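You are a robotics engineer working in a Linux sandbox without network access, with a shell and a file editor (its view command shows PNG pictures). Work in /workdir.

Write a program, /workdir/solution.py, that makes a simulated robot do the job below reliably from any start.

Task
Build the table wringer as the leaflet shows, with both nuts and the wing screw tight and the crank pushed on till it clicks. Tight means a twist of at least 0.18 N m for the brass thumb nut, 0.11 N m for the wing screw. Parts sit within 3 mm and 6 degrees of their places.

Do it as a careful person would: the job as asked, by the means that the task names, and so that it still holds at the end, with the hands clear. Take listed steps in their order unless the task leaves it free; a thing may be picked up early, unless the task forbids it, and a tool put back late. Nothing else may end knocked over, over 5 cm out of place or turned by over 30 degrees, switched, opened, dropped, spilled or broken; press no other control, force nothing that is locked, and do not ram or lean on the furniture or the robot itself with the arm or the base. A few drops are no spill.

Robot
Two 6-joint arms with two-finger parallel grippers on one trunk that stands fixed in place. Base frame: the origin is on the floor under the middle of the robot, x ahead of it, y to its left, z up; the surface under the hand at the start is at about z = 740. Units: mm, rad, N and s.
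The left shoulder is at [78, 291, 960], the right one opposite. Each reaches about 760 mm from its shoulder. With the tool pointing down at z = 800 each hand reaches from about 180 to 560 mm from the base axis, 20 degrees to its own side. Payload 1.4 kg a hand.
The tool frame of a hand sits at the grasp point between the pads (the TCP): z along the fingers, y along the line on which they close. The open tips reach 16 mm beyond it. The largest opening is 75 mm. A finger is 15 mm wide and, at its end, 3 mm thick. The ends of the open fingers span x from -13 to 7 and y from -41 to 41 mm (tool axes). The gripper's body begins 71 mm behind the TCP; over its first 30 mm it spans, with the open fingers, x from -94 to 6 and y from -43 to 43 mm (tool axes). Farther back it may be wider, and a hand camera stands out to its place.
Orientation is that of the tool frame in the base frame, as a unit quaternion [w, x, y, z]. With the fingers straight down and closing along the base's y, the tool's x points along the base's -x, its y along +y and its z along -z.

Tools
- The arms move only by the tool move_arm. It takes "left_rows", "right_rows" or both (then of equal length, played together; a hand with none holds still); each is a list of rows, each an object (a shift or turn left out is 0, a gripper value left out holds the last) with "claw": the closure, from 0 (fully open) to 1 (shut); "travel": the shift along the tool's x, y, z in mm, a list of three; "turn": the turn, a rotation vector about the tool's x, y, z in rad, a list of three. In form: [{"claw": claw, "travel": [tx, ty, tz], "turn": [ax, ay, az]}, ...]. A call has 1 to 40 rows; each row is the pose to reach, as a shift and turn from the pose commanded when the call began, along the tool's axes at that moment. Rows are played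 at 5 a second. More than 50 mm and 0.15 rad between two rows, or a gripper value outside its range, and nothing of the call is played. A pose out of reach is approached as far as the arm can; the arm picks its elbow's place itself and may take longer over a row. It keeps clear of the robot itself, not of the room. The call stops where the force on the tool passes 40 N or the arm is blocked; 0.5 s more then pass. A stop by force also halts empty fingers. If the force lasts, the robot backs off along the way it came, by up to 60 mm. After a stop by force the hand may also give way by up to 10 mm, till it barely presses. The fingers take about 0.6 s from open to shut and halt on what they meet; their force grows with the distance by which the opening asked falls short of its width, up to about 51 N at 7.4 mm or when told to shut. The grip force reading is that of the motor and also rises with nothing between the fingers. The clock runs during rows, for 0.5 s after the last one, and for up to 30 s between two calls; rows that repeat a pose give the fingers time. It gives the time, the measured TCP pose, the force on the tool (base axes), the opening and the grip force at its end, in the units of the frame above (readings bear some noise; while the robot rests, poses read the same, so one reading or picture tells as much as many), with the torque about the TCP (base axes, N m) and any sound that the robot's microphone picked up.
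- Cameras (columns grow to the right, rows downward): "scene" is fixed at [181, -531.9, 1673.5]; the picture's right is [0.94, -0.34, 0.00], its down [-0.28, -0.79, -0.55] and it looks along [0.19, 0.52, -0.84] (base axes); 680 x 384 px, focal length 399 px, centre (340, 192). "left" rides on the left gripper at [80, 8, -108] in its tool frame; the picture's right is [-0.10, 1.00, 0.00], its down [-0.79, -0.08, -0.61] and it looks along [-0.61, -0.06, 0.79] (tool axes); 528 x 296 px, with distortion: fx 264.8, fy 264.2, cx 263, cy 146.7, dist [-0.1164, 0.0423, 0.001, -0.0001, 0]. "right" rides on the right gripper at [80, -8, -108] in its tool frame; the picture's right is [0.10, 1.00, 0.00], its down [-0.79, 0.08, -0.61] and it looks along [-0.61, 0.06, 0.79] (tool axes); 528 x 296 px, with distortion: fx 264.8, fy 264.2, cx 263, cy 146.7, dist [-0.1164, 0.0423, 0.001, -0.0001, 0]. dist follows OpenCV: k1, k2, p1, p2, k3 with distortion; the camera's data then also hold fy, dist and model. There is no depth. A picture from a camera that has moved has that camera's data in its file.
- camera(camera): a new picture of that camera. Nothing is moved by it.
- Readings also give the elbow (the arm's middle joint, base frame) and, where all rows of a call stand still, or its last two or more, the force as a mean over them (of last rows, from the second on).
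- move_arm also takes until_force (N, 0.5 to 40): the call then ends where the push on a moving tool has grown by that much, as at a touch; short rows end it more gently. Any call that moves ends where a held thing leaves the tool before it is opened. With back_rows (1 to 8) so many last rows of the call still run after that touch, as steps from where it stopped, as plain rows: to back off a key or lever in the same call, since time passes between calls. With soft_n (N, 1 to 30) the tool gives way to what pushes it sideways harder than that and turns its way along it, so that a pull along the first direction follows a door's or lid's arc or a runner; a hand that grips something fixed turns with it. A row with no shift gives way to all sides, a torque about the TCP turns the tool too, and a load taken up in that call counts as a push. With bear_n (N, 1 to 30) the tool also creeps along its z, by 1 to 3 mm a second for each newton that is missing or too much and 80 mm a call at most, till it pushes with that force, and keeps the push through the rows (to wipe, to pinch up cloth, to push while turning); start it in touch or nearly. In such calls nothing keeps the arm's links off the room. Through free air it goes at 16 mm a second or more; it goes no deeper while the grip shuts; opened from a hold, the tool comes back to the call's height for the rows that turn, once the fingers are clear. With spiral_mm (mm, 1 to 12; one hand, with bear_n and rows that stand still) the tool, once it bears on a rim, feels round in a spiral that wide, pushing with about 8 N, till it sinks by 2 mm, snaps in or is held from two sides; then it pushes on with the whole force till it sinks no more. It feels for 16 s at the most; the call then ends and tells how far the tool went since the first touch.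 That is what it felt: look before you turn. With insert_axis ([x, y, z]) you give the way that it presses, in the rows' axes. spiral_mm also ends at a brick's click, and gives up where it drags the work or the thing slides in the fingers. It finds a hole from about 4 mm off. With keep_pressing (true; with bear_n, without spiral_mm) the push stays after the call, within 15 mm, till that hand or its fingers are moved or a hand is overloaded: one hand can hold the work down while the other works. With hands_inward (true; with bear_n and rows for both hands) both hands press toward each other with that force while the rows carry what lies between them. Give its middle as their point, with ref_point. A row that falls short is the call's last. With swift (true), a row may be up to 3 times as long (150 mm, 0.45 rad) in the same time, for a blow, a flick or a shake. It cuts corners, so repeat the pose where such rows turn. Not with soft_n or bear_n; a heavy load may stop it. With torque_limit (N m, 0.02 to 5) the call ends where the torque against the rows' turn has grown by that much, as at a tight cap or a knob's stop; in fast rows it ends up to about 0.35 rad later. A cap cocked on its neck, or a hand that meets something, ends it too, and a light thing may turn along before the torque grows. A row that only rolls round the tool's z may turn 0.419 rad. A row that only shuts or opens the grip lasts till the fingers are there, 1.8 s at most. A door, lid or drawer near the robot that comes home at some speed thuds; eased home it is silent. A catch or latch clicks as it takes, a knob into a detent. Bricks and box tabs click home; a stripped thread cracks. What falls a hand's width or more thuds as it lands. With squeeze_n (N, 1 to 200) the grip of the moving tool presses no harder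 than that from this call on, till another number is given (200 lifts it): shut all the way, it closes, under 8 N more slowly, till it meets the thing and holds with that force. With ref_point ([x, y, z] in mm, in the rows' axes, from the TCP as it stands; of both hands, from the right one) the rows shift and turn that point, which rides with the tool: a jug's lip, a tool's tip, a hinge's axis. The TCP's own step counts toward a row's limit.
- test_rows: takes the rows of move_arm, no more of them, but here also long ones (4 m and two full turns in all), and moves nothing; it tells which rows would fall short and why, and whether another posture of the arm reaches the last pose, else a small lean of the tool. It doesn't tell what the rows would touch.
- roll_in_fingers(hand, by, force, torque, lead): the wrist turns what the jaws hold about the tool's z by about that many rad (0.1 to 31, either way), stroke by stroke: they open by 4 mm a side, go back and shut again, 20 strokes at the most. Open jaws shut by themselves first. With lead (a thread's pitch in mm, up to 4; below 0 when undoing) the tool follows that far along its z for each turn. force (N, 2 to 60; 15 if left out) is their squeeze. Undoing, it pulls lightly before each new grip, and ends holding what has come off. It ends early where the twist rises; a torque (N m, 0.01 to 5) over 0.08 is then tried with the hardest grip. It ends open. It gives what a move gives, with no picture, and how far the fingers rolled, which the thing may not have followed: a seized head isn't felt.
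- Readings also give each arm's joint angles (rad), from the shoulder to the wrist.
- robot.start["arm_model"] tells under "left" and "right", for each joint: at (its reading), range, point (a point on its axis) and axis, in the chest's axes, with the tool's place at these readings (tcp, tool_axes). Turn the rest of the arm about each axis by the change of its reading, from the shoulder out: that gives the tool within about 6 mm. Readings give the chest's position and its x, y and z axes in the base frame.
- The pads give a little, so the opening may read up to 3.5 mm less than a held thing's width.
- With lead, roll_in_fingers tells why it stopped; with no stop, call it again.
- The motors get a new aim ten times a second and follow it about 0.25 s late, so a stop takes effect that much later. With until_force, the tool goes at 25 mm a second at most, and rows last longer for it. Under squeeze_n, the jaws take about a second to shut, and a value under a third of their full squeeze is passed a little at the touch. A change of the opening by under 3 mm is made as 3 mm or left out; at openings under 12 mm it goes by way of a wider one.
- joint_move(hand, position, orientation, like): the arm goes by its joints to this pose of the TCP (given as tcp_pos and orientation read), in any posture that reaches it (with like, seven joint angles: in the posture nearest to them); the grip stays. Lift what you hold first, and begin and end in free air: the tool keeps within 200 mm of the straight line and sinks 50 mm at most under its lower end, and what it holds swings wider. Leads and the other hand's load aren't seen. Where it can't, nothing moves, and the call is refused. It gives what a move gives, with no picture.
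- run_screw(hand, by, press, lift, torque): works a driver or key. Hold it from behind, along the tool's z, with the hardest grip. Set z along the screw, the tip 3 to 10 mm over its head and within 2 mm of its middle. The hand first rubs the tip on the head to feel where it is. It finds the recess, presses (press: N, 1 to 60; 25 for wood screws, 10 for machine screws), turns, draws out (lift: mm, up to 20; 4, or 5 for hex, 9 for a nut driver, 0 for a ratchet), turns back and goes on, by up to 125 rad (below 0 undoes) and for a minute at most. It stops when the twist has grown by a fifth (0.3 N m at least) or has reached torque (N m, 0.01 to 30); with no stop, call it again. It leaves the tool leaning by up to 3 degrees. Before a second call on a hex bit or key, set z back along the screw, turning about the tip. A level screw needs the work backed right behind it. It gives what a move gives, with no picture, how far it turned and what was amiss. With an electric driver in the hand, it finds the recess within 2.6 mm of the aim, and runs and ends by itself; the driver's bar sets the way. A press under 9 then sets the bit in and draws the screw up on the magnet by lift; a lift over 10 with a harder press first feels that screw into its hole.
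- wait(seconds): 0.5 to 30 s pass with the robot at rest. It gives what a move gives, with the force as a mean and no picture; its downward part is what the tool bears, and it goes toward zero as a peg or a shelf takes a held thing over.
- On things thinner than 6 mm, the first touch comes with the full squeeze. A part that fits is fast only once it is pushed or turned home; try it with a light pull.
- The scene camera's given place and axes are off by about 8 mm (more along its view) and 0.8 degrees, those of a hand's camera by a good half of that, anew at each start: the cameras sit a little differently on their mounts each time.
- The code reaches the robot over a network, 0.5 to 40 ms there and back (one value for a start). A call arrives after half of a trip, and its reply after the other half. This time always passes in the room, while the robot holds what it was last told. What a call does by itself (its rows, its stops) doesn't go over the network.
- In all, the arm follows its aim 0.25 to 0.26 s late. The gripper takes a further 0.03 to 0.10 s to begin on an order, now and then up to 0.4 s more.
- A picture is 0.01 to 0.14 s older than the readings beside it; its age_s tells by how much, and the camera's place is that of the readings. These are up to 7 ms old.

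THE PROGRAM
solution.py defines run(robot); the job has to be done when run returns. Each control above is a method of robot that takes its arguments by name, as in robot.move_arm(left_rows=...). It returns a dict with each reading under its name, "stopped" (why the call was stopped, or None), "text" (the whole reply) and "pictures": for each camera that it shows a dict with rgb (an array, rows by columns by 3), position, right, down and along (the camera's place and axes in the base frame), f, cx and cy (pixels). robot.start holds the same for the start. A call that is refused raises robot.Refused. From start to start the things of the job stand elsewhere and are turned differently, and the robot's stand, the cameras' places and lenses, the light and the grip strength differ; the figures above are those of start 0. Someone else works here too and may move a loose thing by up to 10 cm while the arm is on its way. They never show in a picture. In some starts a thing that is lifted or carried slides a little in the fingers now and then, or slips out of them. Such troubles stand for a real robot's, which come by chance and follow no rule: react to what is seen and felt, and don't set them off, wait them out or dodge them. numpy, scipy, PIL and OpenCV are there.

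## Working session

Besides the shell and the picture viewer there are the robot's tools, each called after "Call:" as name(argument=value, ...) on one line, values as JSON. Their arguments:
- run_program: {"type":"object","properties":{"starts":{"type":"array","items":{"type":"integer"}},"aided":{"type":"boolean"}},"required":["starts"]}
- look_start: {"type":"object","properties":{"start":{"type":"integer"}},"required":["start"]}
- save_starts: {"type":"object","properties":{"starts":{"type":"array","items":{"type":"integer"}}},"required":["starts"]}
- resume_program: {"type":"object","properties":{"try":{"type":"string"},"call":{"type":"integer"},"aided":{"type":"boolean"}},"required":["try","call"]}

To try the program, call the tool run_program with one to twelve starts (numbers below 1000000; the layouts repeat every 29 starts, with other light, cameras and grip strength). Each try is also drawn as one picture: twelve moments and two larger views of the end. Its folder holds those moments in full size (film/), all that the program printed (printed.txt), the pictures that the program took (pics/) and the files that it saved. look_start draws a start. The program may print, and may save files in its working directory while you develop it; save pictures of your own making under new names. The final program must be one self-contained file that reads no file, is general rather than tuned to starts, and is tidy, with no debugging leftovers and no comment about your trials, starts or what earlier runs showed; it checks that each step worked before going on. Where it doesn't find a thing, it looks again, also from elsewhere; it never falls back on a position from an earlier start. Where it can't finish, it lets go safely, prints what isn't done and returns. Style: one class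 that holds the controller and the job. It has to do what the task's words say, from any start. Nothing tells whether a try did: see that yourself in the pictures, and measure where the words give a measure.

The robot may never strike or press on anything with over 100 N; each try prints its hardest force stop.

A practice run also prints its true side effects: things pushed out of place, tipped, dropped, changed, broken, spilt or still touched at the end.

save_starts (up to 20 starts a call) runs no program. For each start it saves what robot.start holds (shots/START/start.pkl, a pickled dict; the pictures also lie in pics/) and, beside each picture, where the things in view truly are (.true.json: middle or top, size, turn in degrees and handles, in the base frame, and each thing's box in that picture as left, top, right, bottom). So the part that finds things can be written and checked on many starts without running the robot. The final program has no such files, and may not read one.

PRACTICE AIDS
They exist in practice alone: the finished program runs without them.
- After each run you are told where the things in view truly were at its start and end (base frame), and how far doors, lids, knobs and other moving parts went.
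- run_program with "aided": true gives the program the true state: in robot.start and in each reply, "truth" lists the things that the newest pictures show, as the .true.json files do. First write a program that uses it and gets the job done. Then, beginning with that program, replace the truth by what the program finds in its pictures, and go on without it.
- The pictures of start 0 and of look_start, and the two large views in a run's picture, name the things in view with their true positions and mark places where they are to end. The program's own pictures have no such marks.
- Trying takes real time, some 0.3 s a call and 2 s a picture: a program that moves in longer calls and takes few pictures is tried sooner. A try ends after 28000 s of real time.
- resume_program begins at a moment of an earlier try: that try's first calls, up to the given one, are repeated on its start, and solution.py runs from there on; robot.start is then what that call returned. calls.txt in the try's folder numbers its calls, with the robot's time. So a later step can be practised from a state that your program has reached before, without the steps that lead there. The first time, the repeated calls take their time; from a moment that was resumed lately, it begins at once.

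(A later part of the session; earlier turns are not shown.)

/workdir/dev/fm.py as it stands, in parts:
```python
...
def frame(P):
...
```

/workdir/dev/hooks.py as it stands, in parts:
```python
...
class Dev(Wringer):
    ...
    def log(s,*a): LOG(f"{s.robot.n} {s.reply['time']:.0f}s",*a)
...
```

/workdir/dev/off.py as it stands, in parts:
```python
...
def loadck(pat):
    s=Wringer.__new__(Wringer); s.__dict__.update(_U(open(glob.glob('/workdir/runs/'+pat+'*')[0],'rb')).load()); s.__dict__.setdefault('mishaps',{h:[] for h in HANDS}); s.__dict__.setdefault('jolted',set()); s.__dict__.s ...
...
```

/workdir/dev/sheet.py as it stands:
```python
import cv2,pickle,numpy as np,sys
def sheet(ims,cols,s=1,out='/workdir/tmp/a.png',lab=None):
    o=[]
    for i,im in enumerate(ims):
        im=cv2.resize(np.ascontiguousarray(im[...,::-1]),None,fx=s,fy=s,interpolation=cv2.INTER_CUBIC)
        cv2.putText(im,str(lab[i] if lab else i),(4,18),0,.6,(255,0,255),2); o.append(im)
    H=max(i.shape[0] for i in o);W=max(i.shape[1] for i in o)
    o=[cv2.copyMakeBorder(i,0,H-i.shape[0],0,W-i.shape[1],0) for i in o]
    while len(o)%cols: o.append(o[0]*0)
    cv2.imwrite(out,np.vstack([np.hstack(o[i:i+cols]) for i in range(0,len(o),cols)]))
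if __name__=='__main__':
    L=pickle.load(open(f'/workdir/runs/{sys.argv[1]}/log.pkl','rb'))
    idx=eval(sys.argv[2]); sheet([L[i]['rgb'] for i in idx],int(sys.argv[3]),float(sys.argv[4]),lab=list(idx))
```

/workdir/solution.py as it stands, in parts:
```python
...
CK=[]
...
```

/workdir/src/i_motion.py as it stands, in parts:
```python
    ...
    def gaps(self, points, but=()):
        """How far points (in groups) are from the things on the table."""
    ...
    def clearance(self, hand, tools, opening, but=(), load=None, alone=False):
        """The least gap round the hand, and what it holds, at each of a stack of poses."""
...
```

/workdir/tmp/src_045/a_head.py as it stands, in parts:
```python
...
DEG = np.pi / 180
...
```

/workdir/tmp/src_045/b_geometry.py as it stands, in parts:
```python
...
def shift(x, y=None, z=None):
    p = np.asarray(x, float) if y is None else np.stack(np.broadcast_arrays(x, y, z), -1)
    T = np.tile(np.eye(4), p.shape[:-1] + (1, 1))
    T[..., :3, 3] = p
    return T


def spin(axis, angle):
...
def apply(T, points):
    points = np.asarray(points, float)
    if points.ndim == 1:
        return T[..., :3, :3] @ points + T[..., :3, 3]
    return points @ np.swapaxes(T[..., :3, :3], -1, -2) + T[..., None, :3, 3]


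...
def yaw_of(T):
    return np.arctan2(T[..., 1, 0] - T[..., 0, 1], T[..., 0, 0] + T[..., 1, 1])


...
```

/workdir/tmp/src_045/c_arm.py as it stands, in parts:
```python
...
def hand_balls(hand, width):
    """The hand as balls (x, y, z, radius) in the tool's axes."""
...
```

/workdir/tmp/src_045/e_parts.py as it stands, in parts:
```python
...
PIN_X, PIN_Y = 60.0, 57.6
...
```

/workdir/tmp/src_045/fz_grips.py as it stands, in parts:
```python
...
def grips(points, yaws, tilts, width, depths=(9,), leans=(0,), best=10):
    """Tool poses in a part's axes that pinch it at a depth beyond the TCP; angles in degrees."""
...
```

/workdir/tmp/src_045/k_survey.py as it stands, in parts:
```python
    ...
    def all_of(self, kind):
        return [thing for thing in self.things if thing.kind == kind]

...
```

```bash
cd /workdir; cat src/c_arm.py; cat dev/s10.py; cat dev/hooks.py; cat mk.sh mkfinal.sh; cat dev/off.py
```

```text
# ---------------------------------------------------------------------------------------------
# The arm. Its six angles are: turret, shoulder, elbow, wrist pitch, wrist yaw and roll.

DOWN = np.diag([-1.0, 1.0, -1.0, 1.0])
WRIST_TO_TCP = np.array([-44.0, 0.0, -166.3])
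JOINT_LIMITS = np.array([1.7, 2.059, 2.9, 1.536, 1.536, 2.059])
UPPER_ARM, FOREARM, FOREARM_BEND = 264.0, np.hypot(245, 60), np.arctan2(60, 245)
LINK_MASSES = ((1.3, (0, 0, 140)), (1.0, (130, 0, 50)), (0.45, (10, 0, -55)),
               (0.4, (0, 0, -20)), (0.7, (-10, 0, -90)))

# The errors of an arm that the filter estimates, and how large they may be at first.
OFFSET, LOCAL, FLEX, STAND, TOOL = (slice(0, 6), slice(6, 12), slice(12, 16), slice(16, 21),
                                    slice(21, 26))
ARM_SPREAD = np.r_[np.array([1.2, 1.2, 1.2, 2.2, 2.2, 2.2]) * DEG, [0.1 * DEG] * 6,
                   np.array([0.1, 0.1, 0.3, 0.5]) * DEG, [7, 7, 5, 0.7 * DEG, 0.7 * DEG],
                   [1, 1, 1, 0.2 * DEG, 0.2 * DEG]]
ARM_USUAL = np.r_[np.zeros(12), np.array([0.05, 0.05, 0.3, 1.0]) * DEG, np.zeros(10)]


def shoulder(hand):
    return np.array([60.0, 300.0 * SIDE[hand], 960.0])


def links(hand, q):
    """The poses of the five links beyond the turret."""
    q = np.moveaxis(q, -1, 0)
    upper = shift(shoulder(hand)) @ spin("z", q[0]) @ shift(20, 0, 0) @ spin("y", q[1])
    fore = upper @ shift(0, 0, UPPER_ARM) @ spin("y", q[2] - np.pi / 2)
    pitch = fore @ shift(245, 0, 60) @ spin("y", q[3] - np.pi / 2)
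    yaw = pitch @ shift(0, 0, -74) @ spin("x", q[4])
    return [upper, fore, pitch, yaw, yaw @ spin("z", q[5])]


def forward(hand, q):
    return links(hand, q)[-1] @ shift(WRIST_TO_TCP) @ DOWN


def inverse(hand, T):
    """The angles for a tool pose, and how far they stay from their limits (below 0: too far)."""
    M = (T @ DOWN)[..., :3, :3]
    wrist = T[..., :3, 3] - M @ WRIST_TO_TCP - shoulder(hand)
    turret = np.arctan2(wrist[..., 1], wrist[..., 0])
    N = spin("z", -turret)[..., :3, :3] @ M
    yaw = -np.arcsin(np.clip(N[..., 1, 2], -1, 1))
    lean = np.arctan2(N[..., 0, 2], N[..., 2, 2])
    roll = np.arctan2(N[..., 1, 0], N[..., 1, 1])
    out = norm(wrist[..., :2]) - 20 + 74 * np.sin(lean)
    up = wrist[..., 2] + 74 * np.cos(lean)
    span = np.hypot(out, up)
    bend = np.arccos(np.clip((span ** 2 - UPPER_ARM ** 2 - FOREARM ** 2)
                             / (2 * UPPER_ARM * FOREARM), -1, 1))
    lift = np.arctan2(out, up) - np.arctan2(FOREARM * np.sin(bend),
                                            UPPER_ARM + FOREARM * np.cos(bend))
    elbow = bend + FOREARM_BEND
    pitch = lean + np.pi - lift - elbow
    q = np.stack([turret, lift, elbow, pitch, yaw, roll], -1)
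    return q, np.min([(JOINT_LIMITS - abs(q)).min(-1), lift + 1.2, (UPPER_ARM + FOREARM - span) / 150], 0)


def joint_span(a, b):
    """Roughly how far the hand goes between two postures."""
    return norm((a - b) * (330, 330, 300, 200, 170, 120))


def true_tool(hand, q, errors):
    """Where the tool truly is when the joints read q."""
    frames = links(hand, q)
    torques = []
    for joint, axis in enumerate((1, 1, 1, 0)):
        lever = sum(mass * (apply(T, centre) - frames[joint][..., :3, 3])
                    for T, (mass, centre) in zip(frames[joint:], LINK_MASSES[joint:]))
        torques.append((np.cross(lever, [0, 0, -9.81e-3]) * frames[joint][..., :3, axis]).sum(-1))
    bent = q + errors[..., OFFSET] + errors[..., LOCAL]
    bent[..., 1:5] += errors[..., FLEX] * np.stack(torques, -1)
    none = np.zeros(errors.shape[:-1] + (1,))
    stand = about(shoulder(hand), twist(np.concatenate([errors[..., STAND], none], -1)))
    return stand @ forward(hand, bent) @ twist(np.concatenate([errors[..., TOOL], none], -1))


def pointing(hand, x, y, z, yaw, tilt):
    """A tool pose; y and the yaw (degrees) count toward the hand's own side."""
    return flat(x, y * SIDE[hand], yaw * SIDE[hand] * DEG, z) @ spin("y", -tilt * DEG) @ DOWN


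PARKED = {hand: pointing(hand, 220, 520, 1020, 40, 10) for hand in HANDS}

# Cuts through a finger: place along the tool's z, reach along its -x, thickness.
FINGER = np.array([(16, -4.5, 2.8), (1, -17, 5.3), (-12, -29, 7.5), (-30, -48, 14.5),
                   (-50, -90, 23), (-65, -94, 29)])
FINGER_BACK = 6.5
CAMERA_MOUNT = {"left": (79.8, 7.9, -108.2, -0.4969, -0.5472, 1.602),
                "right": (79.8, -7.8, -107.0, -0.5339, -0.4835, 1.4159)}


def finger_cuts(width, side):
    """The four corners of each cut through one finger."""
    return np.array([[(x, side * (width / 2 + y), z) for x in (reach, FINGER_BACK) for y in (0, t)]
                     for z, reach, t in FINGER])


@lru_cache(None)
def hand_balls(hand, width):
    """The hand as balls (x, y, z, radius) in the tool's axes."""
    balls = []
    for z in (14.6, 10, 5, 0, -5, -11, -17, -24, -31, -39, -48, -56):
        reach, thick = (np.interp(-z, -FINGER[:, 0], FINGER[:, k]) for k in (1, 2))
        r = min(thick / 2, 9)
        for x in np.linspace(reach + r, FINGER_BACK - r, int((FINGER_BACK - reach) / (r + 2)) + 1):
            for y in {r, thick - r}:
                balls += [(x, side * (width / 2 + y), z, r) for side in (1, -1)]
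    balls += [(x, y, z, 9) for x in np.linspace(-85, -2, 7) for y in np.linspace(-40, 40, 7)
              for z in (-66, -78)]
    balls += [(-44, 0, z, 33) for z in (-105, -130, -155, -180)]
    eye = 8 * SIDE[hand]
    balls += [(x, eye * x / 80, -117, 9) for x in (0, 15, 30, 45, 60, 72)]
    balls.append((87, eye, -117, 21))
    return np.array(balls)


# Balls round the forearm and the wrist: link, centre and radius.
ARM_BALLS = [(1, (x, 0, 60), 40) for x in (40, 90, 140, 195)] + [
    (1, (245, 20, 60), 38), (1, (245, -20, 60), 38),
    (2, (0, 0, -35), 36), (2, (0, 0, -74), 36), (2, (35, 0, -74), 33), (2, (62, 0, -74), 33)] + [
    (2, (87, 20 * np.sin(a), 20 * np.cos(a) - 74), 14) for a in np.arange(8) * 45 * DEG]


def script(s): s.job()
# development hooks, appended to the concatenated source
import pickle as _pk, time as _t, os as _os, traceback as _tb, glob as _glob
np.set_printoptions(suppress=True,precision=1,linewidth=200)
class _Count:
    def __init__(s,r,n): s._r=r; s.n=n; s.Refused=r.Refused; s.start=r.start; s.truth=None
    def __getattr__(s,k):
        f=getattr(s._r,k)
        def g(**a):
            s.n+=1; r=f(**a); s.truth=r.get('truth') or s.truth; return r
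        return g
class _P(_pk.Pickler):
    def persistent_id(s,o):
        if isinstance(o,Record):
            for k,m in SHAPES.items():
                if o is m: return k
            for i,st in enumerate(STEPS):
                for j,m in enumerate(st):
                    if o is m: return (i,j)
class _U(_pk.Unpickler):
    def persistent_load(s,k): return SHAPES[k] if isinstance(k,str) else STEPS[k[0]][k[1]]
def LOG(*a):
    with open('log.txt','a') as f: print(*a,file=f)
def dd(T): v=untwist(T); return f'{v[:3]} {v[3:]/DEG}'
class Dev(Wringer):
    def __init__(s,robot,ck=None):
        s.npic=0; s.last=None
        if ck:
            s.__dict__.update(_U(open(ck,'rb')).load()); s.robot=_Count(robot,s.n); s.npic=0; s.__dict__.setdefault('clicked',False); s.__dict__.setdefault('bearable',POOR); s.__dict__.setdefault('mishaps',{h:[] for h in HANDS})
            for t in s.things: t.__dict__.setdefault('sits',bool(t.seat)); t.__dict__.setdefault('unsure',False); t.__dict__.setdefault('snags',0)
            s.__dict__.setdefault('jolted',set()); s.__dict__.setdefault('shaken',False); s.__dict__.setdefault('knocks',[]); s.__dict__.setdefault('station',s.frame.pose); [t.__dict__.setdefault(k,False) for t in s.things for k in ('askew','begun')]
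        else: super().__init__(_Count(robot,0))
        s.t0=_t.process_time()
    def log(s,*a): LOG(f"{s.robot.n} {s.reply['time']:.0f}s",*a)
    def ck(s,name):
        s.n=s.robot.n; d={k:v for k,v in s.__dict__.items() if k not in('robot','last')}; d['reply']={k:v for k,v in s.reply.items() if k not in('pictures',)}
        _P(open(f'ck{s.n:04d}_{name}.pkl','wb')).dump(d); s.log('CK',name,f'cpu {_t.process_time()-s.t0:.0f} rss {__import__("resource").getrusage(0).ru_maxrss//1024}')
    def call(s,c,**a):
        if s.robot.n>2000: raise RuntimeError('too many calls')
        r=super().call(c,**a); t=r['text'].split('head pan')[0]
        if r['stopped'] or c!='move_arm' or 'reach' in t or 'hear' in t or 'sound' in t.lower(): s.log('  >',c,'|',' '.join(l for l in t.split('\n') if not l.startswith(('left_','right_','chest','time:','left j','right j')))[:260])
        return r
    def flush(s):
        pic=s.last
        if pic is None: return
        s.last=None; im=cv2.resize((255*(pic.rgb/255.)**.8).astype('u1'),None,fx=2,fy=2,interpolation=cv2.INTER_CUBIC)
        for f in pic.fits:
            if f.count:
                for u,ok in zip(f.uv,f.edges.found): cv2.circle(im,tuple((((u+.5)*2-.5)*16).astype(int)),12,(0,255,255) if ok else (255,0,255),-1,cv2.LINE_AA,4)
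        cv2.putText(im,f'{pic.n} {pic.hand}',(4,20),0,.6,(255,0,255),2); _os.makedirs('ov',exist_ok=True); cv2.imwrite(f'ov/{pic.n:04d}.jpg',im[...,::-1],[1,90])
        _P(open(f'ov/{pic.n:04d}.pkl','wb')).dump(dict(pic={**{k:v for k,v in vars(pic).items() if k not in('odds','fits','rgb')},'rgb':pic.rgb.astype('u1')},state=pic.state))
    def snap(s): 
        import copy
        return dict(things=[copy.copy(t) for t in s.things],errors=copy.deepcopy(s.errors),cov=s.cov.astype('f4'),mount=s.mount,seen_at=dict(s.seen_at),truth=s.robot.truth)
    def look(s,h):
        s.flush(); p=super().look(h); p.fits=[]; p.n=s.robot.n; p.state=s.snap(); s.last=p; return p
    def note(s,pic,f):
        if f.count: f.uv=project(pic,apply(f.T,f.edges.points)); pic.fits.append(f)
    def measure(s,pic,th,*a,**k):
        T0=inv(s.eye(pic))@th.pose; f=super().measure(pic,th,*a,**k); s.note(pic,f)
        if s.table is not None: s.log(f'  meas {pic.n} {th.kind} share {f.share:.2f} n {f.count:.0f} sur {f.surprise:.0f} {"" if f.good else "BAD"}',dd(inv(T0)@f.T))
        return f
    def check_load(s,h,pic,*a,**k):
        th=s.load[h]; g=th.gripped; f=super().check_load(h,pic,*a,**k); s.note(pic,f); s.log(f'  load {pic.n} {th.kind} share {f.share:.2f} n {f.count:.0f} w {s.width(h)}',dd(th.held@inv(g))); return f
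    def plan(s,th,goal,*a,**k):
        t=_t.process_time(); L=super().plan(th,goal,*a,**k); g=GRIPS[th.kind]
        for l in L:
            k=norm((g.poses-l.grip).reshape(-1,16)).argmin(); s.log(f'PLAN {th.kind} {l.hand} cost {l.cost:.1f} tilt {g.tilts[k]} lean {g.leans[k]} at',apply(l.grip,[0,0,9]),l.start.pose[:3,3],'->',l.end.poses[l.last][:3,3],f'cpu {_t.process_time()-t:.1f}')
        return L
    def approach(s,h,T,*a,**k):
        n=s.robot.n; r=super().approach(h,T,*a,**k); s.log(f'  appr calls {s.robot.n-n} miss',(s.tool(h)-T)[:3,3],'F',s.reply[h+'_force']); return r
    def route(s,h,g,*a,**k):
        t=_t.process_time(); r=super().route(h,g,*a,**k); t=_t.process_time()-t
        if t>1 or r is None: s.log(f'  route cpu {t:.1f} rows',None if r is None else len(r))
        return r
    def go(s,h,g,*a,**k):
        super().go(h,g,*a,**k); m=(s.reading(h)-s.order[h])[:3,3]
        if norm(m[:2])>7 or abs(m[2])>10: s.log('  ARRIVAL',h,m)
    def tug(s,th,ch):
        b=min(ch,key=lambda c:c.cost+min(s.cost_there(th,c.way),8))
        h,T=b.hand,b.tool; p=th.pose[:3,3].copy(); s.log('TUG',th.kind,h,b.sort.manner,p,'way',b.way,'z',(100*T[:3,2]).round(),'y',(100*T[:3,1]).round(),'reach',round(float(s.reach(h,T)),3),'tip',apply(inv(th.pose)@T,[1,0,16])); s.verb=1
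        try: super().tug(th,[b])
        finally: s.verb=0
        s.log('  tugged to',th.pose[:3,3],round(yaw_of(th.pose)/DEG))
    def swing(s,e,a,h,g,w):
        want=s.frame.pose@swinging(e,a,1.); s.log('SWING',e,round(a/DEG),h,w,dd(g)); super().swing(e,a,h,g,w); s.log('  frame',s.frame.pose[:2,3],round(yaw_of(s.frame.pose)/DEG),'miss',dd(inv(want)@s.frame.pose)); s.ck('swing')
    def walks(s,*b):
        W=super().walks(*b); s.log('walks',len(W),*[(round(float(w.cost),1),[(int(e),round(a/DEG)) for e,a in w.swings],[t.kind for t in w.in_way],w.pose[:2,3].round(),round(yaw_of(w.pose)/DEG)) for w in W[:1]]); return W
    def move(s,h,*a,**k):
        r=super().move(h,*a,**k)
        if getattr(s,'verb',0): s.log('    mv',dd(inv(s.order[h])@s.reading(h)),'dz',round((s.reading(h)-s.order[h])[2,3],1),'F',s.reply[h+'_force'],s.reply[h+'_torque'],s.width(h))
        return r
    def gauge(s,pic,th,hs):
        global seek
        o=seek; F=[]
        def sk(*a,**k): F.append(o(*a,**k)); return F[-1]
        seek=sk; h=super().gauge(pic,th,hs); seek=o
        f=max(F,key=lambda f:f.share*(f.count>=12)); s.note(pic,f)
        s.log(f'  GAUGE {pic.n} {th.kind}',*h,' '.join(f'{f.share:.2f}/{f.count:.0f}' for f in F[:5]),untwist(inv(s.frame.pose@th.seat.pose)@s.eye(pic)@f.T)[3:]/DEG); return h
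    def advance(s,leg,*a,**k):
        r=super().advance(leg,*a,**k); s.trace=getattr(s,'trace',[])+[s.offset(leg)]; return r
    def creep(s,leg,ax,mm,*a,**k):
        s.trace=[s.offset(leg)]; r=super().creep(leg,ax,mm,*a,**k); s.log(f'  creep to {mm:.1f}',r,' '.join('%.1f,%.1f,%.1f'%tuple(o) for o in s.trace[:1]+s.trace[1:][-5:]),'F',s.reply[leg.hand+'_force']); return r
    def feel(s,leg,*a,**k): o=s.offset(leg); r=super().feel(leg,*a,**k); s.log('  FEEL',r,o,s.offset(leg),s.reply[leg.hand+'_force']); return r
    def recover(s):
        if any(s.load.values()) or any(t.lost for t in s.things): s.log('RECOVER')
        super().recover()
    def set_fingers(s,h,o,**k):
        if k.get('squeeze_n')==200: s.log('    end of stroke tq',s.reply[h+'_torque'][2],'F',s.reply[h+'_force'],s.width(h))
        super().set_fingers(h,o,**k)
        if o==0 and not k: s.log('  shut',s.width(h),s.reply[h+'_force'])
    def install(s,sp):
        s.log('INSTALL',sp.kind,sp.pose[:3,3])
        try: super().install(sp)
        except Setback as e: s.log('SETBACK',e); raise
        s.ck(sp.kind.replace(' ','')); s.done=getattr(s,'done',0)+1
    def job(s,upto=99):
        if s.frame is None: s.learn_cameras(); s.survey(); s.ck('survey')
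        if not any(t.seat for t in s.things): s.persist(s.place_frame); s.ck('placed')
        L=[sp for st in STEPS for sp in st]; n=sum(bool(t.seat) for t in s.things)
        for sp in L[n-getattr(s,'redo',0):upto]: s.persist(s.install,sp)
        if upto>50:
            for sp in STEPS[-3][:1]+STEPS[-2]: s.persist(s.review,sp)
        s.log('DONE'); s.withdraw(); print('BUILT')
    def next_walk(s):
        t=_t.process_time()
        try: return super().next_walk()
        finally: s.log(f'next_walk cpu {_t.process_time()-t:.0f}')
    def dump(s):
        for t in s.things: s.log('   ',t.kind,apply(t.pose,t.model.middle),round(yaw_of(t.pose)/DEG),'lost' if t.lost else '')
def run(robot):
    ck=None
    if robot.start['time']>0: ck=min(CK,key=lambda f:abs(_U(open(f,'rb')).load()['reply']['time']-robot.start['time']))
    assert ck or robot.start['time']==0
    s=Dev(robot,ck)
    try: script(s)
    except Exception: LOG(_tb.format_exc()); print('CRASH',_tb.format_exc().strip().split(chr(10))[-1]); s.ck('crash')
    s.flush()
#!/bin/bash
# mk.sh script.py [checkpoints]
cd /workdir; cat src/[a-y]*.py > solution.py; echo >> solution.py; cat dev/hooks.py >> solution.py
S=$1; shift; echo -n "CK=[" >> solution.py; for c in "$@"; do echo -n "'$(ls /workdir/runs/$c*)'," >> solution.py; done; echo "]" >> solution.py
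cat $S >> solution.py; python3 -m py_compile solution.py && grep -n "^CK=" solution.py
#!/bin/bash
cd /workdir; cat src/[a-z]*.py > solution.py; python3 -m py_compile solution.py && wc -l solution.py
"""offline helpers"""
import sys,pickle,glob,time,json; sys.path.insert(0,'/workdir/dev')
exec(''.join(open(f).read() for f in sorted(glob.glob('/workdir/src/[a-y]*.py'))))
from sheet import sheet
np.set_printoptions(suppress=True,precision=2,linewidth=200)
def qpose(r,h):
    w,x,y,z=r[h+'_orientation']; T=shift(r[h+'_tcp_pos']); T[:3,:3]=Rotation.from_quat([x,y,z,w]).as_matrix(); return T
def blank():
    return Wringer(Record(start={k:v for h in HANDS for k,v in ((h+'_tcp_pos',PARKED[h][:3,3]),(h+'_orientation',np.roll(Rotation.from_matrix(PARKED[h][:3,:3]).as_quat(),1)),(h+'_width',75))}))
def offline(L,fing=None):
    s=blank()
    P=[]
    for h in HANDS:
        S=[p for p in L if p['cam']==h]
        m=np.array([inv(qpose(p['read'],h))@picture(p).given for p in S]); s.given[h]=m[0]@twist(np.median(untwist(inv(m[0])@m),0))
        s.mount[h],q=fit_mount(h,[(picture(p),p['read'][h+'_width']) for p in S[:8]])
    for p in L:
        if p['cam']=='scene': P.append(None); continue
        h=p['cam']; pic=picture(p); pic.hand=h; pic.q=inverse(h,pic.given@inv(s.given[h]))[0]; pic.hidden=hand_mask(pic,s.mount[h],p['read'][h+'_width']); pic.tag=p['tag']; pic.raw=p; P.append(pic)
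    return s,P
def draw(pic,items,s=3,box=None,gam=.7,mask=False):
    im=(255*(pic.rgb/255.)**gam).astype('u1')
    if mask: im[cv2.morphologyEx(pic.hidden.astype('u1'),cv2.MORPH_GRADIENT,np.ones((2,2)))>0]=(0,255,0)
    im=cv2.resize(im,None,fx=s,fy=s,interpolation=cv2.INTER_CUBIC)
    for i,(M,T) in enumerate(items):
        E=visible_edges(pic,M,T,[o for j,o in enumerate(items) if j!=i])
        for u in E.pixels: cv2.circle(im,tuple((((u+.5)*s-.5)*16).astype(int)),int(5*s),(255,0,255) if i%2==0 else (0,255,255),-1,cv2.LINE_AA,4)
    if box is not None: im=im[int(max(box[1],0)*s):int(box[3]*s),int(max(box[0],0)*s):int(box[2]*s)]
    return im
def crop(pic,M,T,size=330,others=()):
    u=project(pic,apply(T,M.corners)); a=np.clip(u.min(0)-8,0,[510,280]); b=np.clip(u.max(0)+8,a+10,[528,296]); im=draw(pic,[(M,T),*others],4,(*a,*b)); s=size/max(im.shape[:2]); return cv2.resize(im,None,fx=s,fy=s,interpolation=cv2.INTER_AREA)
exec(open('/workdir/dev/hooks.py').read().split('class Dev')[0].replace('precision=1','precision=2'))
def loadck(pat):
    s=Wringer.__new__(Wringer); s.__dict__.update(_U(open(glob.glob('/workdir/runs/'+pat+'*')[0],'rb')).load()); s.__dict__.setdefault('mishaps',{h:[] for h in HANDS}); s.__dict__.setdefault('jolted',set()); s.__dict__.setdefault('shaken',False); s.__dict__.setdefault('knocks',[]); s.__dict__.setdefault('station',s.frame.pose); [t.__dict__.setdefault(k,False) for t in s.things for k in ('askew','begun')]; [t.__dict__.setdefault('snags',0) for t in s.things]; return s
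def loadpic(run,n):
    d=_U(open(f'/workdir/runs/{run}/ov/{n:04d}.pkl','rb')).load(); p=Record(**d['pic']); p.rgb=p.rgb.astype('f4'); p.odds=None; return p,d['state']
def allpics(run): return [loadpic(run,int(f[-8:-4]))[0] for f in sorted(glob.glob(f'/workdir/runs/{run}/ov/*.pkl'))]
```

```bash
cd /workdir; cat > tmp/leanstat.py <<'EOF'
import glob,re
for d in sorted(glob.glob('runs/0[345]*_start*')):
    try: L=open(d+'/log.txt').read().split('\n')
    except: continue
    plans=[]; i=0; cur=None; out=[]
    for l in L:
        m=re.match(r'(\d+) (\d+)s PLAN board (\w+) cost (\S+) tilt (\S+) lean (\S+)',l)
        if m:
            if not plans or plans[0][0]!=m[1]: plans=[]
            plans.append(m.groups()); continue
        m=re.match(r'(\d+) (\d+)s\s+shut (\S+)',l)
        if m and plans:
            p=plans[0]; plans=[]
            cur=[f'{d[5:]} {p[2][0]} t{p[4]} l{p[5]} @{m[1]} shut {m[3]}'] if p[5]!='0' else None; t0=int(m[2])
            if cur: out.append(cur)
            continue
        if cur:
            m=re.match(r'(\d+) (\d+)s\s+load \d+ board share (\S+) n (\S+) w (\S+)',l)
            if m: cur.append(f'{int(m[2])-t0}s:{m[5]}({m[3]})')
            m=re.match(r'(\d+) (\d+)s.*left the tool',l)
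            if m: cur.append(f'LEFT@{int(m[2])-t0}s'); cur=None; continue
            m=re.match(r'(\d+) (\d+)s (SETBACK.*|CK board)',l)
            if m: cur.append(f'{int(m[2])-t0}s {m[3][:40]}'); cur=None
    for c in out: print(' '.join(c))
EOF
python3 tmp/leanstat.py | cut -c1-170 | tail -90
```

```text
038_start111 r t30 l-25 @1136 shut 49.0 2s:49.0(0.88) 8s:49.0(0.95) 12s:49.0(0.84) 25s CK board
038_start111 r t30 l25 @1180 shut 49.0 2s:49.0(0.91) 6s:49.0(0.88) 10s:49.0(0.89) 22s CK board
040_start113 r t30 l25 @1034 shut 49.2 2s:49.0(0.97) 6s:49.0(0.96) 10s:49.0(0.86) 23s CK board
040_start113 r t45 l-32 @1079 shut 47.4 2s:47.4(0.88) 10s:47.4(0.85) 15s:47.2(0.79) 29s CK board
040_start114 r t0 l25 @1010 shut 49.0 2s:49.0(0.98) 5s:49.0(0.98) 9s:49.0(0.98) 21s CK board
040_start114 r t15 l-25 @1052 shut 49.0 2s:49.0(0.93) 9s:49.0(0.90) 13s:49.0(0.92) 26s CK board
040_start122 l t30 l-25 @1067 shut 49.1 2s:49.1(0.92) 12s:49.1(0.88) 16s:49.1(0.90) 27s CK board
040_start122 r t15 l25 @1111 shut 49.0 2s:49.0(0.96) 6s:49.0(0.98) 10s:49.0(0.96) 26s CK board
040_start123 r t30 l25 @1086 shut 49.0 3s:49.0(0.83) 6s:49.0(0.84) 10s:49.0(0.78) 21s CK board
040_start123 r t15 l-25 @1130 shut 49.0 3s:49.0(0.93) 9s:49.0(0.95) 13s:49.0(0.96) 25s CK board
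040_start124 l t0 l-25 @1097 shut 49.0 2s:49.0(0.98) 9s:49.0(1.00) 12s:49.0(0.99) 25s CK board
040_start124 l t30 l25 @1141 shut 49.0 2s:49.0(0.98) 10s:49.0(0.95) 13s:49.0(0.97) 27s CK board
041_start155 r t30 l25 @1178 shut 48.9 2s:48.9(0.95) 5s:48.8(0.93) 10s:48.8(0.73) 29s CK board
041_start155 l t15 l-25 @1240 shut 48.8 2s:48.8(0.75) 11s:48.7(0.83) 13s:48.7(0.97) 27s CK board
041_start156 r t15 l-25 @998 shut 49.0 2s:49.0(0.94) 11s:48.3(0.81) 14s:48.3(0.83) 26s CK board
041_start158 l t30 l-25 @1041 shut 49.3 3s:49.3(0.83) 11s:49.3(0.87) 15s:49.3(0.88) 27s CK board
041_start158 r t30 l25 @1086 shut 49.0 2s:49.0(0.98) 7s:49.0(0.96) 11s:49.0(0.93) 26s CK board
041_start159 r t15 l25 @992 shut 49.3 2s:49.3(0.95) 5s:49.3(0.98) 9s:49.3(0.96) 20s CK board
041_start159 r t30 l-25 @1036 shut 49.3 2s:49.3(0.94) 10s:49.0(0.94) 13s:49.0(0.92) 26s CK board
041_start161 l t15 l-25 @1042 shut 48.9 1s:48.9(0.98) 9s:48.9(0.97) 12s:48.9(0.97) 24s CK board
041_start161 r t30 l25 @1086 shut 49.1 2s:49.1(0.91) 6s:49.1(0.95) 10s:49.1(0.95) 23s CK board
043_start202 r t30 l25 @1103 shut 49.0 2s:49.0(0.98) 6s:49.0(0.95) 10s:49.0(0.94) 22s CK board
043_start202 r t15 l-25 @1145 shut 49.0 2s:49.0(1.00) 17s:49.0(0.98) 20s:49.0(0.97) 35s CK board
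043_start203 l t30 l-25 @1091 shut 49.0 1s:48.9(0.92) 9s:48.9(0.95) 13s:48.9(0.92) 24s CK board
043_start203 r t30 l25 @1144 shut 49.0 2s:49.0(0.95) 6s:49.0(0.94) 10s:49.0(0.95) 22s CK board
043_start207 r t15 l25 @1112 shut 49.0 2s:49.0(0.97) 6s:49.0(0.99) 10s:49.0(0.97) 22s CK board
043_start207 r t15 l-25 @1156 shut 49.0 2s:49.0(0.94) 11s:48.8(0.98) 15s:48.8(0.97) 30s CK board
043_start215 r t15 l25 @1432 shut 48.9 2s:48.9(0.83) 9s:48.9(0.98) 12s:48.6(0.95) 26s CK board
043_start215 r t0 l-25 @1488 shut 49.1 3s:49.1(0.94) 9s:49.1(0.92) 12s:49.1(0.93) 27s CK board
043_start222 r t15 l-25 @1502 shut 48.9 3s:48.9(0.91) 12s:48.9(0.92) 16s:48.9(0.94) 29s CK board
043_start222 r t45 l32 @1548 shut 46.8 LEFT@1s
043_start223 r t0 l-25 @1046 shut 49.1 2s:49.1(0.87) LEFT@13s
043_start223 r t0 l-25 @1075 shut 49.1 2s:49.1(0.93) 10s:49.1(0.91) 13s:49.1(0.94) 27s CK board
043_start223 r t15 l25 @1171 shut 49.1 2s:49.1(0.92) 5s:49.1(0.97) 9s:49.1(0.97) 22s CK board
045_start261 l t30 l-25 @993 shut 49.1 2s:49.1(0.93) 14s:49.1(0.91) 18s:49.1(0.89) 29s CK board
045_start261 r t15 l25 @1048 shut 49.0 1s:49.0(0.97) 6s:49.0(0.97) 10s:49.0(0.97) 22s CK board
045_start268 r t15 l25 @971 shut 49.0 2s:49.0(0.93) 8s:49.0(0.98) 11s:49.0(0.92) 25s CK board
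045_start268 r t30 l-25 @1014 shut 49.5 2s:49.5(0.91) LEFT@11s
045_start268 r t30 l-25 @1044 shut 49.4 2s:49.4(0.90) 14s:49.4(0.90) 17s:49.4(0.91) 29s CK board
045_start272 r t15 l-25 @1027 shut 49.1 3s:49.1(0.93) 17s:49.0(0.91) 21s:49.0(0.96) 33s CK board
045_start272 r t15 l25 @1081 shut 49.1 3s:49.1(0.98) 11s:49.1(0.99) 14s:49.1(0.97) 28s CK board
045_start273 r t30 l25 @1212 shut 49.2 3s:49.0(0.99) 8s:49.0(0.94) 12s:49.0(0.95) 23s CK board
045_start273 r t0 l-25 @1267 shut 49.0 3s:49.0(0.92) 12s:49.0(0.96) 16s:49.0(0.98) 31s CK board
045_start280 r t15 l-25 @1104 shut 49.2 2s:49.2(0.97) 12s:49.2(0.96) 16s:49.2(0.95) 29s CK board
045_start280 r t45 l28 @1147 shut 48.2 2s:48.2(0.81) 8s:48.2(0.97) 13s:48.2(0.95) 27s CK board
045_start283 r t30 l25 @1018 shut 49.0 2s:49.0(0.97) 8s:48.1(0.63) 12s:48.1(0.84) 25s CK board
045_start283 r t15 l-25 @1074 shut 49.0 2s:49.0(0.93) 13s:49.0(0.88) 17s:49.0(0.93) 31s CK board
045_start284 l t0 l-25 @1050 shut 48.8 2s:48.8(0.95) 13s:48.8(0.95) 16s:48.8(0.95) 28s CK board
045_start284 r t30 l25 @1092 shut 49.1 3s:49.1(0.94) 7s:49.1(0.95) 11s:49.1(0.93) 23s CK board
045_start286 r t0 l-25 @1130 shut 49.0 2s:49.0(0.90) 19s:49.0(0.82) 22s:49.0(0.89) 35s CK board
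045_start286 r t30 l25 @1174 shut 49.0 3s:49.0(0.97) 8s:49.0(0.96) 11s:48.8(0.93) 24s CK board
050_start290 l t30 l-25 @974 shut 49.0 2s:49.0(0.97) 14s:49.0(0.98) 17s:49.0(0.94) 29s CK board
050_start290 r t15 l25 @1027 shut 49.0 2s:49.0(0.95) 6s:49.0(0.98) 10s:49.0(0.95) 24s CK board
050_start291 r t15 l25 @1070 shut 48.9 2s:48.9(0.92) 6s:48.9(0.99) 10s:48.9(0.97) 22s CK board
050_start291 r t15 l-25 @1113 shut 48.9 2s:48.9(0.92) 14s:48.9(0.96) 17s:48.9(0.93) 31s CK board
050_start293 r t15 l25 @1111 shut 48.9 1s:48.9(0.97) 5s:48.9(0.99) 9s:48.9(0.99) 19s CK board
050_start293 r t15 l-25 @1152 shut 48.9 2s:48.9(0.96) 2s SETBACK the right hand finds no clear wa
050_start293 r t15 l-25 @1168 shut 48.9 2s:48.9(0.96) LEFT@15s
050_start293 r t15 l-25 @1198 shut 48.9 LEFT@2s
050_start294 r t15 l25 @1078 shut 48.9 2s:48.9(0.93) 8s:48.9(0.95) 12s:48.9(0.95) 25s CK board
050_start294 r t15 l-25 @1121 shut 49.1 2s:49.1(0.99) 11s:49.1(0.99) 15s:49.1(0.99) 29s CK board
050_start295 r t45 l-28 @991 shut 48.6 1s:48.6(0.98) 21s:48.6(0.86) 25s:48.6(0.88) 37s CK board
050_start295 r t30 l25 @1032 shut 49.0 2s:49.0(0.96) 6s:49.0(0.92) 10s:49.0(0.93) 21s CK board
050_start296 l t30 l-25 @1081 shut 49.3 2s:49.3(0.94) LEFT@12s
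050_start297 r t15 l25 @998 shut 49.0 2s:49.0(0.97) 6s:49.0(0.99) 10s:49.0(0.93) 22s CK board
050_start297 r t0 l-25 @1043 shut 48.6 2s:48.6(0.90) 17s:47.7(0.76) 21s:47.7(0.79) LEFT@28s
050_start298 l t0 l-25 @1096 shut 48.5 2s:48.5(0.87) 11s:48.5(0.89) 15s:48.5(0.92) 28s CK board
050_start298 r t45 l28 @1140 shut 48.5 1s:48.5(1.00) 5s:48.5(0.91) 9s:48.5(0.91) 31s:48.5(0.91) 51s CK board
050_start299 r t15 l-25 @1059 shut 49.2 2s:49.2(0.95) 18s:49.2(1.00) 22s:49.2(1.00) 34s CK board
050_start299 r t30 l25 @1101 shut 49.4 2s:49.4(0.96) 5s:49.4(0.96) 9s:49.4(1.00) 22s CK board
```

```bash
cd /workdir; export OMP_NUM_THREADS=1; ls runs/050_start290/ck* | tail -12; cat > tmp/lean2.py <<'EOF'
exec(open('/workdir/dev/off.py').read())
s=loadck('050_start290/ck*screw')
F=s.frame.pose; print(F[:3,3],yaw_of(F)/DEG)
boards=s.all_of('board')
for name,y,tip,sg in (('rear',PIN_Y,98.7,1),('front',-PIN_Y,117.7,-1)):
  for rho,depth,zc in ((0,9.5,10.5),(0,12,10.5),(8,6,6),(12,5,6),(25,2,6)):
    print(name,'rho',rho,'depth',depth)
    for tilt in (0,20,35):
      row=[]
      for L in (14,16,18,20,22,25,28):
        th=max(L-rho,0); eng=min(np.interp(th,[0,11,15,20,25,28],[30,12.6,9.7,7.2,5.7,5]),tip-88)
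        best=-99
        for x in (-20,0,20):
          g=grips([(x,0,zc)],(0,),(tilt,),50,(depth,),(-sg*(L-th),)).poses[0]
          T=np.array([F@shift(0,y,z)@spin('x',-sg*th*DEG)@g for z in (tip-eng,tip,tip+8,tip+15)])
          c=s.clearance('right',T,54,boards,alone=True)
          cb,rb=hand_balls('right',54)[:,:3],hand_balls('right',54)[:,3]
          c=(s.gaps(apply(T,cb),boards)-rb).min()
          best=max(best,c)
        row.append(best)
      print('   tilt',tilt,np.round(row,1))
EOF
python3 tmp/lean2.py
```

```text
runs/050_start290/ck0579_collar.pkl
runs/050_start290/ck0700_nut.pkl
runs/050_start290/ck0812_nut.pkl
runs/050_start290/ck0949_screw.pkl
runs/050_start290/ck0994_board.pkl
runs/050_start290/ck1049_board.pkl
runs/050_start290/ck1094_guide.pkl
runs/050_start290/ck1123_guide.pkl
runs/050_start290/ck1191_crank.pkl
runs/050_start290/ck1192_board.pkl
runs/050_start290/ck1196_guide.pkl
runs/050_start290/ck1199_guide.pkl
[386.85 144.09 740.  ] 34.546782172028706
rear rho 0 depth 9.5
   tilt 0 [-1.8  1.1  4.1  7.1  9.7 10.5 11.4]
   tilt 20 [-2.7  0.2  3.   5.9  8.9 10.  10.7]
   tilt 35 [-4.5 -1.9  0.7  3.4  6.1  9.8 10.5]
rear rho 0 depth 12
   tilt 0 [-1.2  1.8  4.9  7.9 10.6 11.5 12.7]
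   tilt 20 [-2.1  0.8  3.8  6.7  9.7 10.9 11.9]
   tilt 35 [-4.  -1.4  1.3  4.1  6.8 10.5 11.5]
rear rho 8 depth 6
   tilt 0 [-4.6 -1.9  0.8  3.6  6.   6.4  6.8]
   tilt 20 [-5.4 -2.8 -0.2  2.5  5.2  5.9  6.3]
   tilt 35 [-7.1 -4.8 -2.4  0.1  2.5  5.9  6.3]
rear rho 12 depth 5
   tilt 0 [-5.3 -2.6  0.1  2.8  5.3  5.6  6. ]
   tilt 20 [-6.  -3.5 -0.9  1.7  4.4  5.2  5.5]
   tilt 35 [-7.7 -5.4 -3.  -0.6  1.8  5.2  5.5]
rear rho 25 depth 2
   tilt 0 [-6.2 -3.8 -1.5  0.9  3.4  3.2  3.5]
   tilt 20 [-6.9 -4.7 -2.4 -0.   2.3  2.9  3.1]
   tilt 35 [-8.5 -6.5 -4.4 -2.3 -0.2  3.1  3.2]
front rho 0 depth 9.5
   tilt 0 [-2.6  0.6  3.8  6.7  9.4 10.9 12.1]
   tilt 20 [-2.9 -0.   2.9  5.9  8.8 10.2 11.3]
   tilt 35 [-4.6 -2.   0.6  3.3  6.   9.9 11. ]
front rho 0 depth 12
   tilt 0 [-1.6  1.9  4.8  7.6 10.4 12.2 13.6]
   tilt 20 [-2.3  0.7  3.8  7.   9.7 11.4 12.6]
   tilt 35 [-4.1 -1.4  1.3  4.   6.7 10.9 12.1]
front rho 8 depth 6
   tilt 0 [-4.6 -2.6  0.1  2.8  5.6  6.7  7. ]
   tilt 20 [-5.6 -2.9 -0.4  2.3  4.9  6.1  6.6]
   tilt 35 [-7.2 -4.9 -2.5 -0.   2.4  6.   6.5]
front rho 12 depth 5
   tilt 0 [-5.4 -2.8 -0.5  2.1  4.8  5.8  6.4]
   tilt 20 [-6.3 -3.7 -1.   1.6  4.2  5.2  5.8]
   tilt 35 [-7.8 -5.5 -3.1 -0.7  1.7  5.2  5.8]
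front rho 25 depth 2
   tilt 0 [-6.9 -4.6 -2.2  0.3  2.7  2.9  3.4]
   tilt 20 [-7.2 -4.9 -2.6 -0.3  2.1  2.5  2.9]
   tilt 35 [-8.7 -6.6 -4.5 -2.4 -0.3  2.6  3.1]
```

```bash
cd /workdir; grep -n "INSTALL\|CK " runs/050_start298/log.txt | sed -n 14,24p | cut -c1-100; awk '/INSTALL spring/,/INSTALL collar/' runs/050_start298/log.txt | cut -c1-190 | head -60; echo; grep -h "FEEL\|creep" runs/0{43,45,50}*/log.txt | wc -l; for f in runs/0{43,45,50}*/log.txt; do awk '/INSTALL board/,/INSTALL guide/' $f | grep -c FEEL; done | tr '\n' ' '; grep -h "SETBACK" runs/0{41,43,45,50}*/log.txt | sed 's/.*SETBACK//' | sed 's/left\|right/X/' | cut -c1-70 | sort | uniq -c | sort -rn | head -40
```

```text
172:312 553s INSTALL wooden roller [ 0.  0. 80.]
193:363 623s CK woodenroller cpu 456 rss 396
194:363 623s INSTALL top roller [  0.   0. 124.]
212:403 678s CK toproller cpu 459 rss 396
213:403 678s INSTALL block [100.    0.  123.5]
230:431 722s CK block cpu 461 rss 396
231:431 722s INSTALL block [-100.     0.   123.5]
264:501 838s CK block cpu 467 rss 396
265:501 838s INSTALL spring [  0.   0. 145.]
287:548 912s CK spring cpu 469 rss 396
288:548 912s INSTALL beam [  0.   0. 176.]
501 838s INSTALL spring [  0.   0. 145.]
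501 838s PLAN spring right cost 2.5 tilt 10 lean 0 at [ 0.5  0.  16. ] [ 400.7 -269.   740. ] -> [340.  30. 740.] cpu 0.2
501 838s PLAN spring left cost 2.6 tilt 0 lean 0 at [ 0.  0. 16.] [340.  30. 740.] -> [355.8 239.7 885. ] cpu 0.2
505 847s   meas 505 spring share 0.98 n 157 sur 1  [ 1.2 -0.9 -0.3] [ 0.  -0.  -0.1]
506 850s   appr calls 1 miss [-1.5  0.   0.6] F [0.2, -1.0, 2.5]
507 851s   shut 11.5 [-6.8, -0.9, 2.3]
509 853s   load 509 spring share 1.00 n 62 w 11.5 [-0.2 -0.1 -0.4] [ 0.1 -0.   0.1]
511 856s   load 511 spring share 1.00 n 64 w 11.5 [-0.  -0.1 -0.2] [0.1 0.4 0.1]
516 863s   meas 516 spring share 1.00 n 157 sur 1  [ 2.7 -0.7 -0.1] [ 0.  -0.  -0.4]
516 863s PLAN spring left cost 2.1 tilt 0 lean 0 at [ 0.  0. 16.] [341.8  30.4 740. ] -> [355.8 239.7 885. ] cpu 0.1
520 876s   meas 520 spring share 1.00 n 113 sur 1  [ 0.6  0.4 -0.4] [0.1 0.  0.4]
523 881s   appr calls 3 miss [-0.6 -0.2 -0.2] F [-5.8, 4.5, 3.3]
524 882s   shut 11.5 [0.0, 0.2, 2.2]
526 884s   load 526 spring share 1.00 n 46 w 11.5 [ 0.2 -0.  -0.4] [-0.   1.5 -0.2]
529 892s   meas 529 frame share 0.92 n 231 sur 6  [ 2.4 -0.8  0.9] [-0.1 -0.2  0.1]
529 892s   load 529 spring share 1.00 n 46 w 11.5 [0.  0.1 0.2] [-0.1 -0.2 -0.1]
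534 898s   meas 534 frame share 0.90 n 248 sur 3  [ 1.1 -0.8  0.4] [-0.1 -0.1  0.1]
534 898s   load 534 spring share 1.00 n 46 w 11.5 [0.  0.1 0.1] [-0.1 -0.  -0.1]
541 904s   creep to 25.0 True 0.0,-1.0,41.6 0.1,0.4,33.9 0.8,0.2,31.0 1.3,0.2,29.8 0.9,-0.0,27.4 1.2,-0.0,25.1 F [-1.5, -0.7, 0.5]
545 908s   creep to -1.0 False 1.9,0.2,4.1 1.6,-0.2,2.6 1.1,-0.1,2.1 1.3,-0.1,1.6 F [1.7, -0.9, 14.5]
548 912s   meas 548 frame share 0.81 n 277 sur 9  [-0.7  0.8  0.6] [ 0.   0.1 -0.1]
548 912s   GAUGE 548 spring [-1.9  1.1  1.6] True 1.00/166 [  -0.4    0.1 -180. ]
548 912s CK spring cpu 469 rss 396
548 912s INSTALL beam [  0.   0. 176.]
548 912s PLAN beam right cost 2.5 tilt 10 lean 0 at [ 0.3  0.  10. ] [ 400.8 -329.4  740. ] -> [ 340. -270.  740.] cpu 0.5
548 912s PLAN beam left cost 4.5 tilt 45 lean 0 at [-18.6   0.   10.6] [ 340. -270.  740.] -> [520. 240. 740.] cpu 0.5
548 912s PLAN beam left cost 2.6 tilt 10 lean 0 at [ 0.3  0.  10. ] [520. 240. 740.] -> [355.8 239.7 916. ] cpu 0.5
553 924s   meas 553 beam share 0.99 n 194 sur 0  [-0.1  0.2 -0.6] [0.  0.1 0. ]
556 929s   appr calls 3 miss [-0.2 -0.4 -0. ] F [0.0, -0.6, 2.0]
557 930s   shut 54.0 [2.5, -1.0, 2.7]
559 932s   load 559 beam share 1.00 n 170 w 54.0 [-0.2  0.  -0.4] [ 0.3 -0.   0. ]
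561 934s   load 561 beam share 0.99 n 170 w 54.0 [-0.3  0.  -0.3] [ 0.3 -0.   0.1]
566 941s   meas 566 beam share 0.98 n 194 sur 1  [0.2 0.4 0.6] [-0.   0.1  0. ]
566 941s PLAN beam left cost 4.0 tilt 45 lean 0 at [-18.6   0.   10.6] [ 339.6 -270.3  740. ] -> [520. 240. 740.] cpu 0.4
566 941s PLAN beam left cost 2.6 tilt 10 lean 0 at [ 0.3  0.  10. ] [520. 240. 740.] -> [355.8 239.7 916. ] cpu 0.4
570 954s   meas 570 beam share 0.96 n 155 sur 1  [-1.6  0.5 -0.1] [ 0.  -0.1  0.1]
572 958s   appr calls 2 miss [-0.4  0.3  1. ] F [-0.3, 0.6, 3.3]
573 959s   shut 53.6 [-0.1, -0.9, 3.4]
575 962s   load 575 beam share 0.89 n 149 w 53.6 [0.2 0.  0.7] [-0.3 -0.  -0.2]
576 968s   ARRIVAL left [-6.2  9.2 -2.5]
577 968s   load 577 beam share 0.86 n 149 w 53.6 [0.2 0.  0.7] [-0.4 -0.  -0.2]
580 973s   > move_arm | left hand out of reach, approached as far as the arm can: row 1 (row 1: the arm can't take that pose from this posture; short by 0.0 mm and 0.052 rad)
582 974s   meas 582 beam share 0.97 n 155 sur 5  [-2.5 -1.6  0.7] [-0.1 -0.3  0.1]
582 974s PLAN beam left cost 2.1 tilt 10 lean 0 at [ 0.3  0.  10. ] [521.  237.7 740. ] -> [355.8 239.7 916. ] cpu 0.1
586 984s   meas 586 beam share 0.99 n 194 sur 1  [-1.8 -0.7 -0.4] [ 0.  0. -0.]
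588 988s   appr calls 2 miss [-0.8 -0.1  1.3] F [-3.7, 0.1, 1.8]
589 989s   shut 54.0 [-9.4, 1.8, 2.5]
591 992s   load 591 beam share 0.96 n 172 w 54.0 [-0.2  0.   0. ] [-0.1 -0.2 -0.1]
593 995s   meas 593 frame share 0.00 n 0 sur 0 BAD [0. 0. 0.] [0. 0. 0.]
593 995s   meas 593 frame share 0.00 n 0 sur 0 BAD [0. 0. 0.] [0. 0. 0.]
593 995s   load 593 beam share 0.98 n 177 w 54.0 [0.4 0.  3.4] [-0.1 -0.4 -0. ]
597 999s   meas 597 frame share 0.00 n 0 sur 0 BAD [0. 0. 0.] [0. 0. 0.]
597 999s   meas 597 frame share 0.00 n 0 sur 0 BAD [0. 0. 0.] [0. 0. 0.]
597 999s   load 597 beam share 0.99 n 177 w 54.0 [0.4 0.  3.4] [-0.  -0.4 -0.1]
603 1005s   creep to 37.0 True -0.8,0.0,52.2 0.1,-1.1,48.6 -0.1,0.4,45.3 -0.4,0.5,43.1 -0.2,-0.6,41.0 -0.2,0.3,37.3 F [5.3, -1.4, -1.4]
608 1010s   creep to -1.0 True -0.6,0.1,5.9 -0.2,-0.1,2.7 -0.2,-0.7,1.5 0.2,0.4,-0.1 F [4.5, -0.4, 6.7]
611 1014s   meas 611 frame share 0.92 n 174 sur 3  [-0.   0.3  1.1] [-0.  -0.   0.1]
611 1014s   meas 611 beam share 0.98 n 185 sur 1  [ 0.3  0.8 -0.3] [0.  0.  0.1]
611 1014s   GAUGE 611 beam [ 0.2  0.8 -0.2] True 0.98/186 [0.  0.1 0.1]
611 1014s CK beam cpu 474 rss 396

1342
0 0 0 0 0 0 0 0 0 0 0 0 0 0 0 0 0 0 0 0 0 0 0 0 0 0 2 0      12  the block does not sit in its place
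      9  the crank does not click home
      8  the board does not get nearer to its place
      8  the bearing is not where it was
      7  the spring does not go in
      7  the nut is out of reach
      7  the collar is out of reach
      7  the collar is not where it was
      6  there is no room to move the bearing
      6  the board is not where it was
      5  the spring slipped in the fingers
      5  the board slipped in the fingers
      5  the beam is not where it was
      4  the nut is not where it was
      4  the collar can't be made out in the fingers
      4  the block is not where it was
      3  the pan slipped from the fingers
      3  the beam does not get nearer to its place
      2  the pan has slid in the fingers
      2  the pan can't be made out in the fingers
      2  the nut does not get tight
      2  the guide is not where it was
      2  the board slipped from the fingers
      2  the board is out of reach
      2  the X hand finds no clear way
      2  the X hand does not get to where it was sent
      1  the wooden roller has slid in the fingers
      1  the spring slipped from the fingers
      1  the screw is not where it was
      1  the screw does not go in
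      1  the screw does not get tight
      1  the place of the bearing is out of reach
      1  the pan slipped in the fingers
      1  the pan is not where it was
      1  the pan does not sit in its place
      1  the nut slipped in the fingers
      1  the nut does not sit in its place
      1  the guide does not sit in its place
      1  the grip on the screw missed
      1  the grip on the block missed
```

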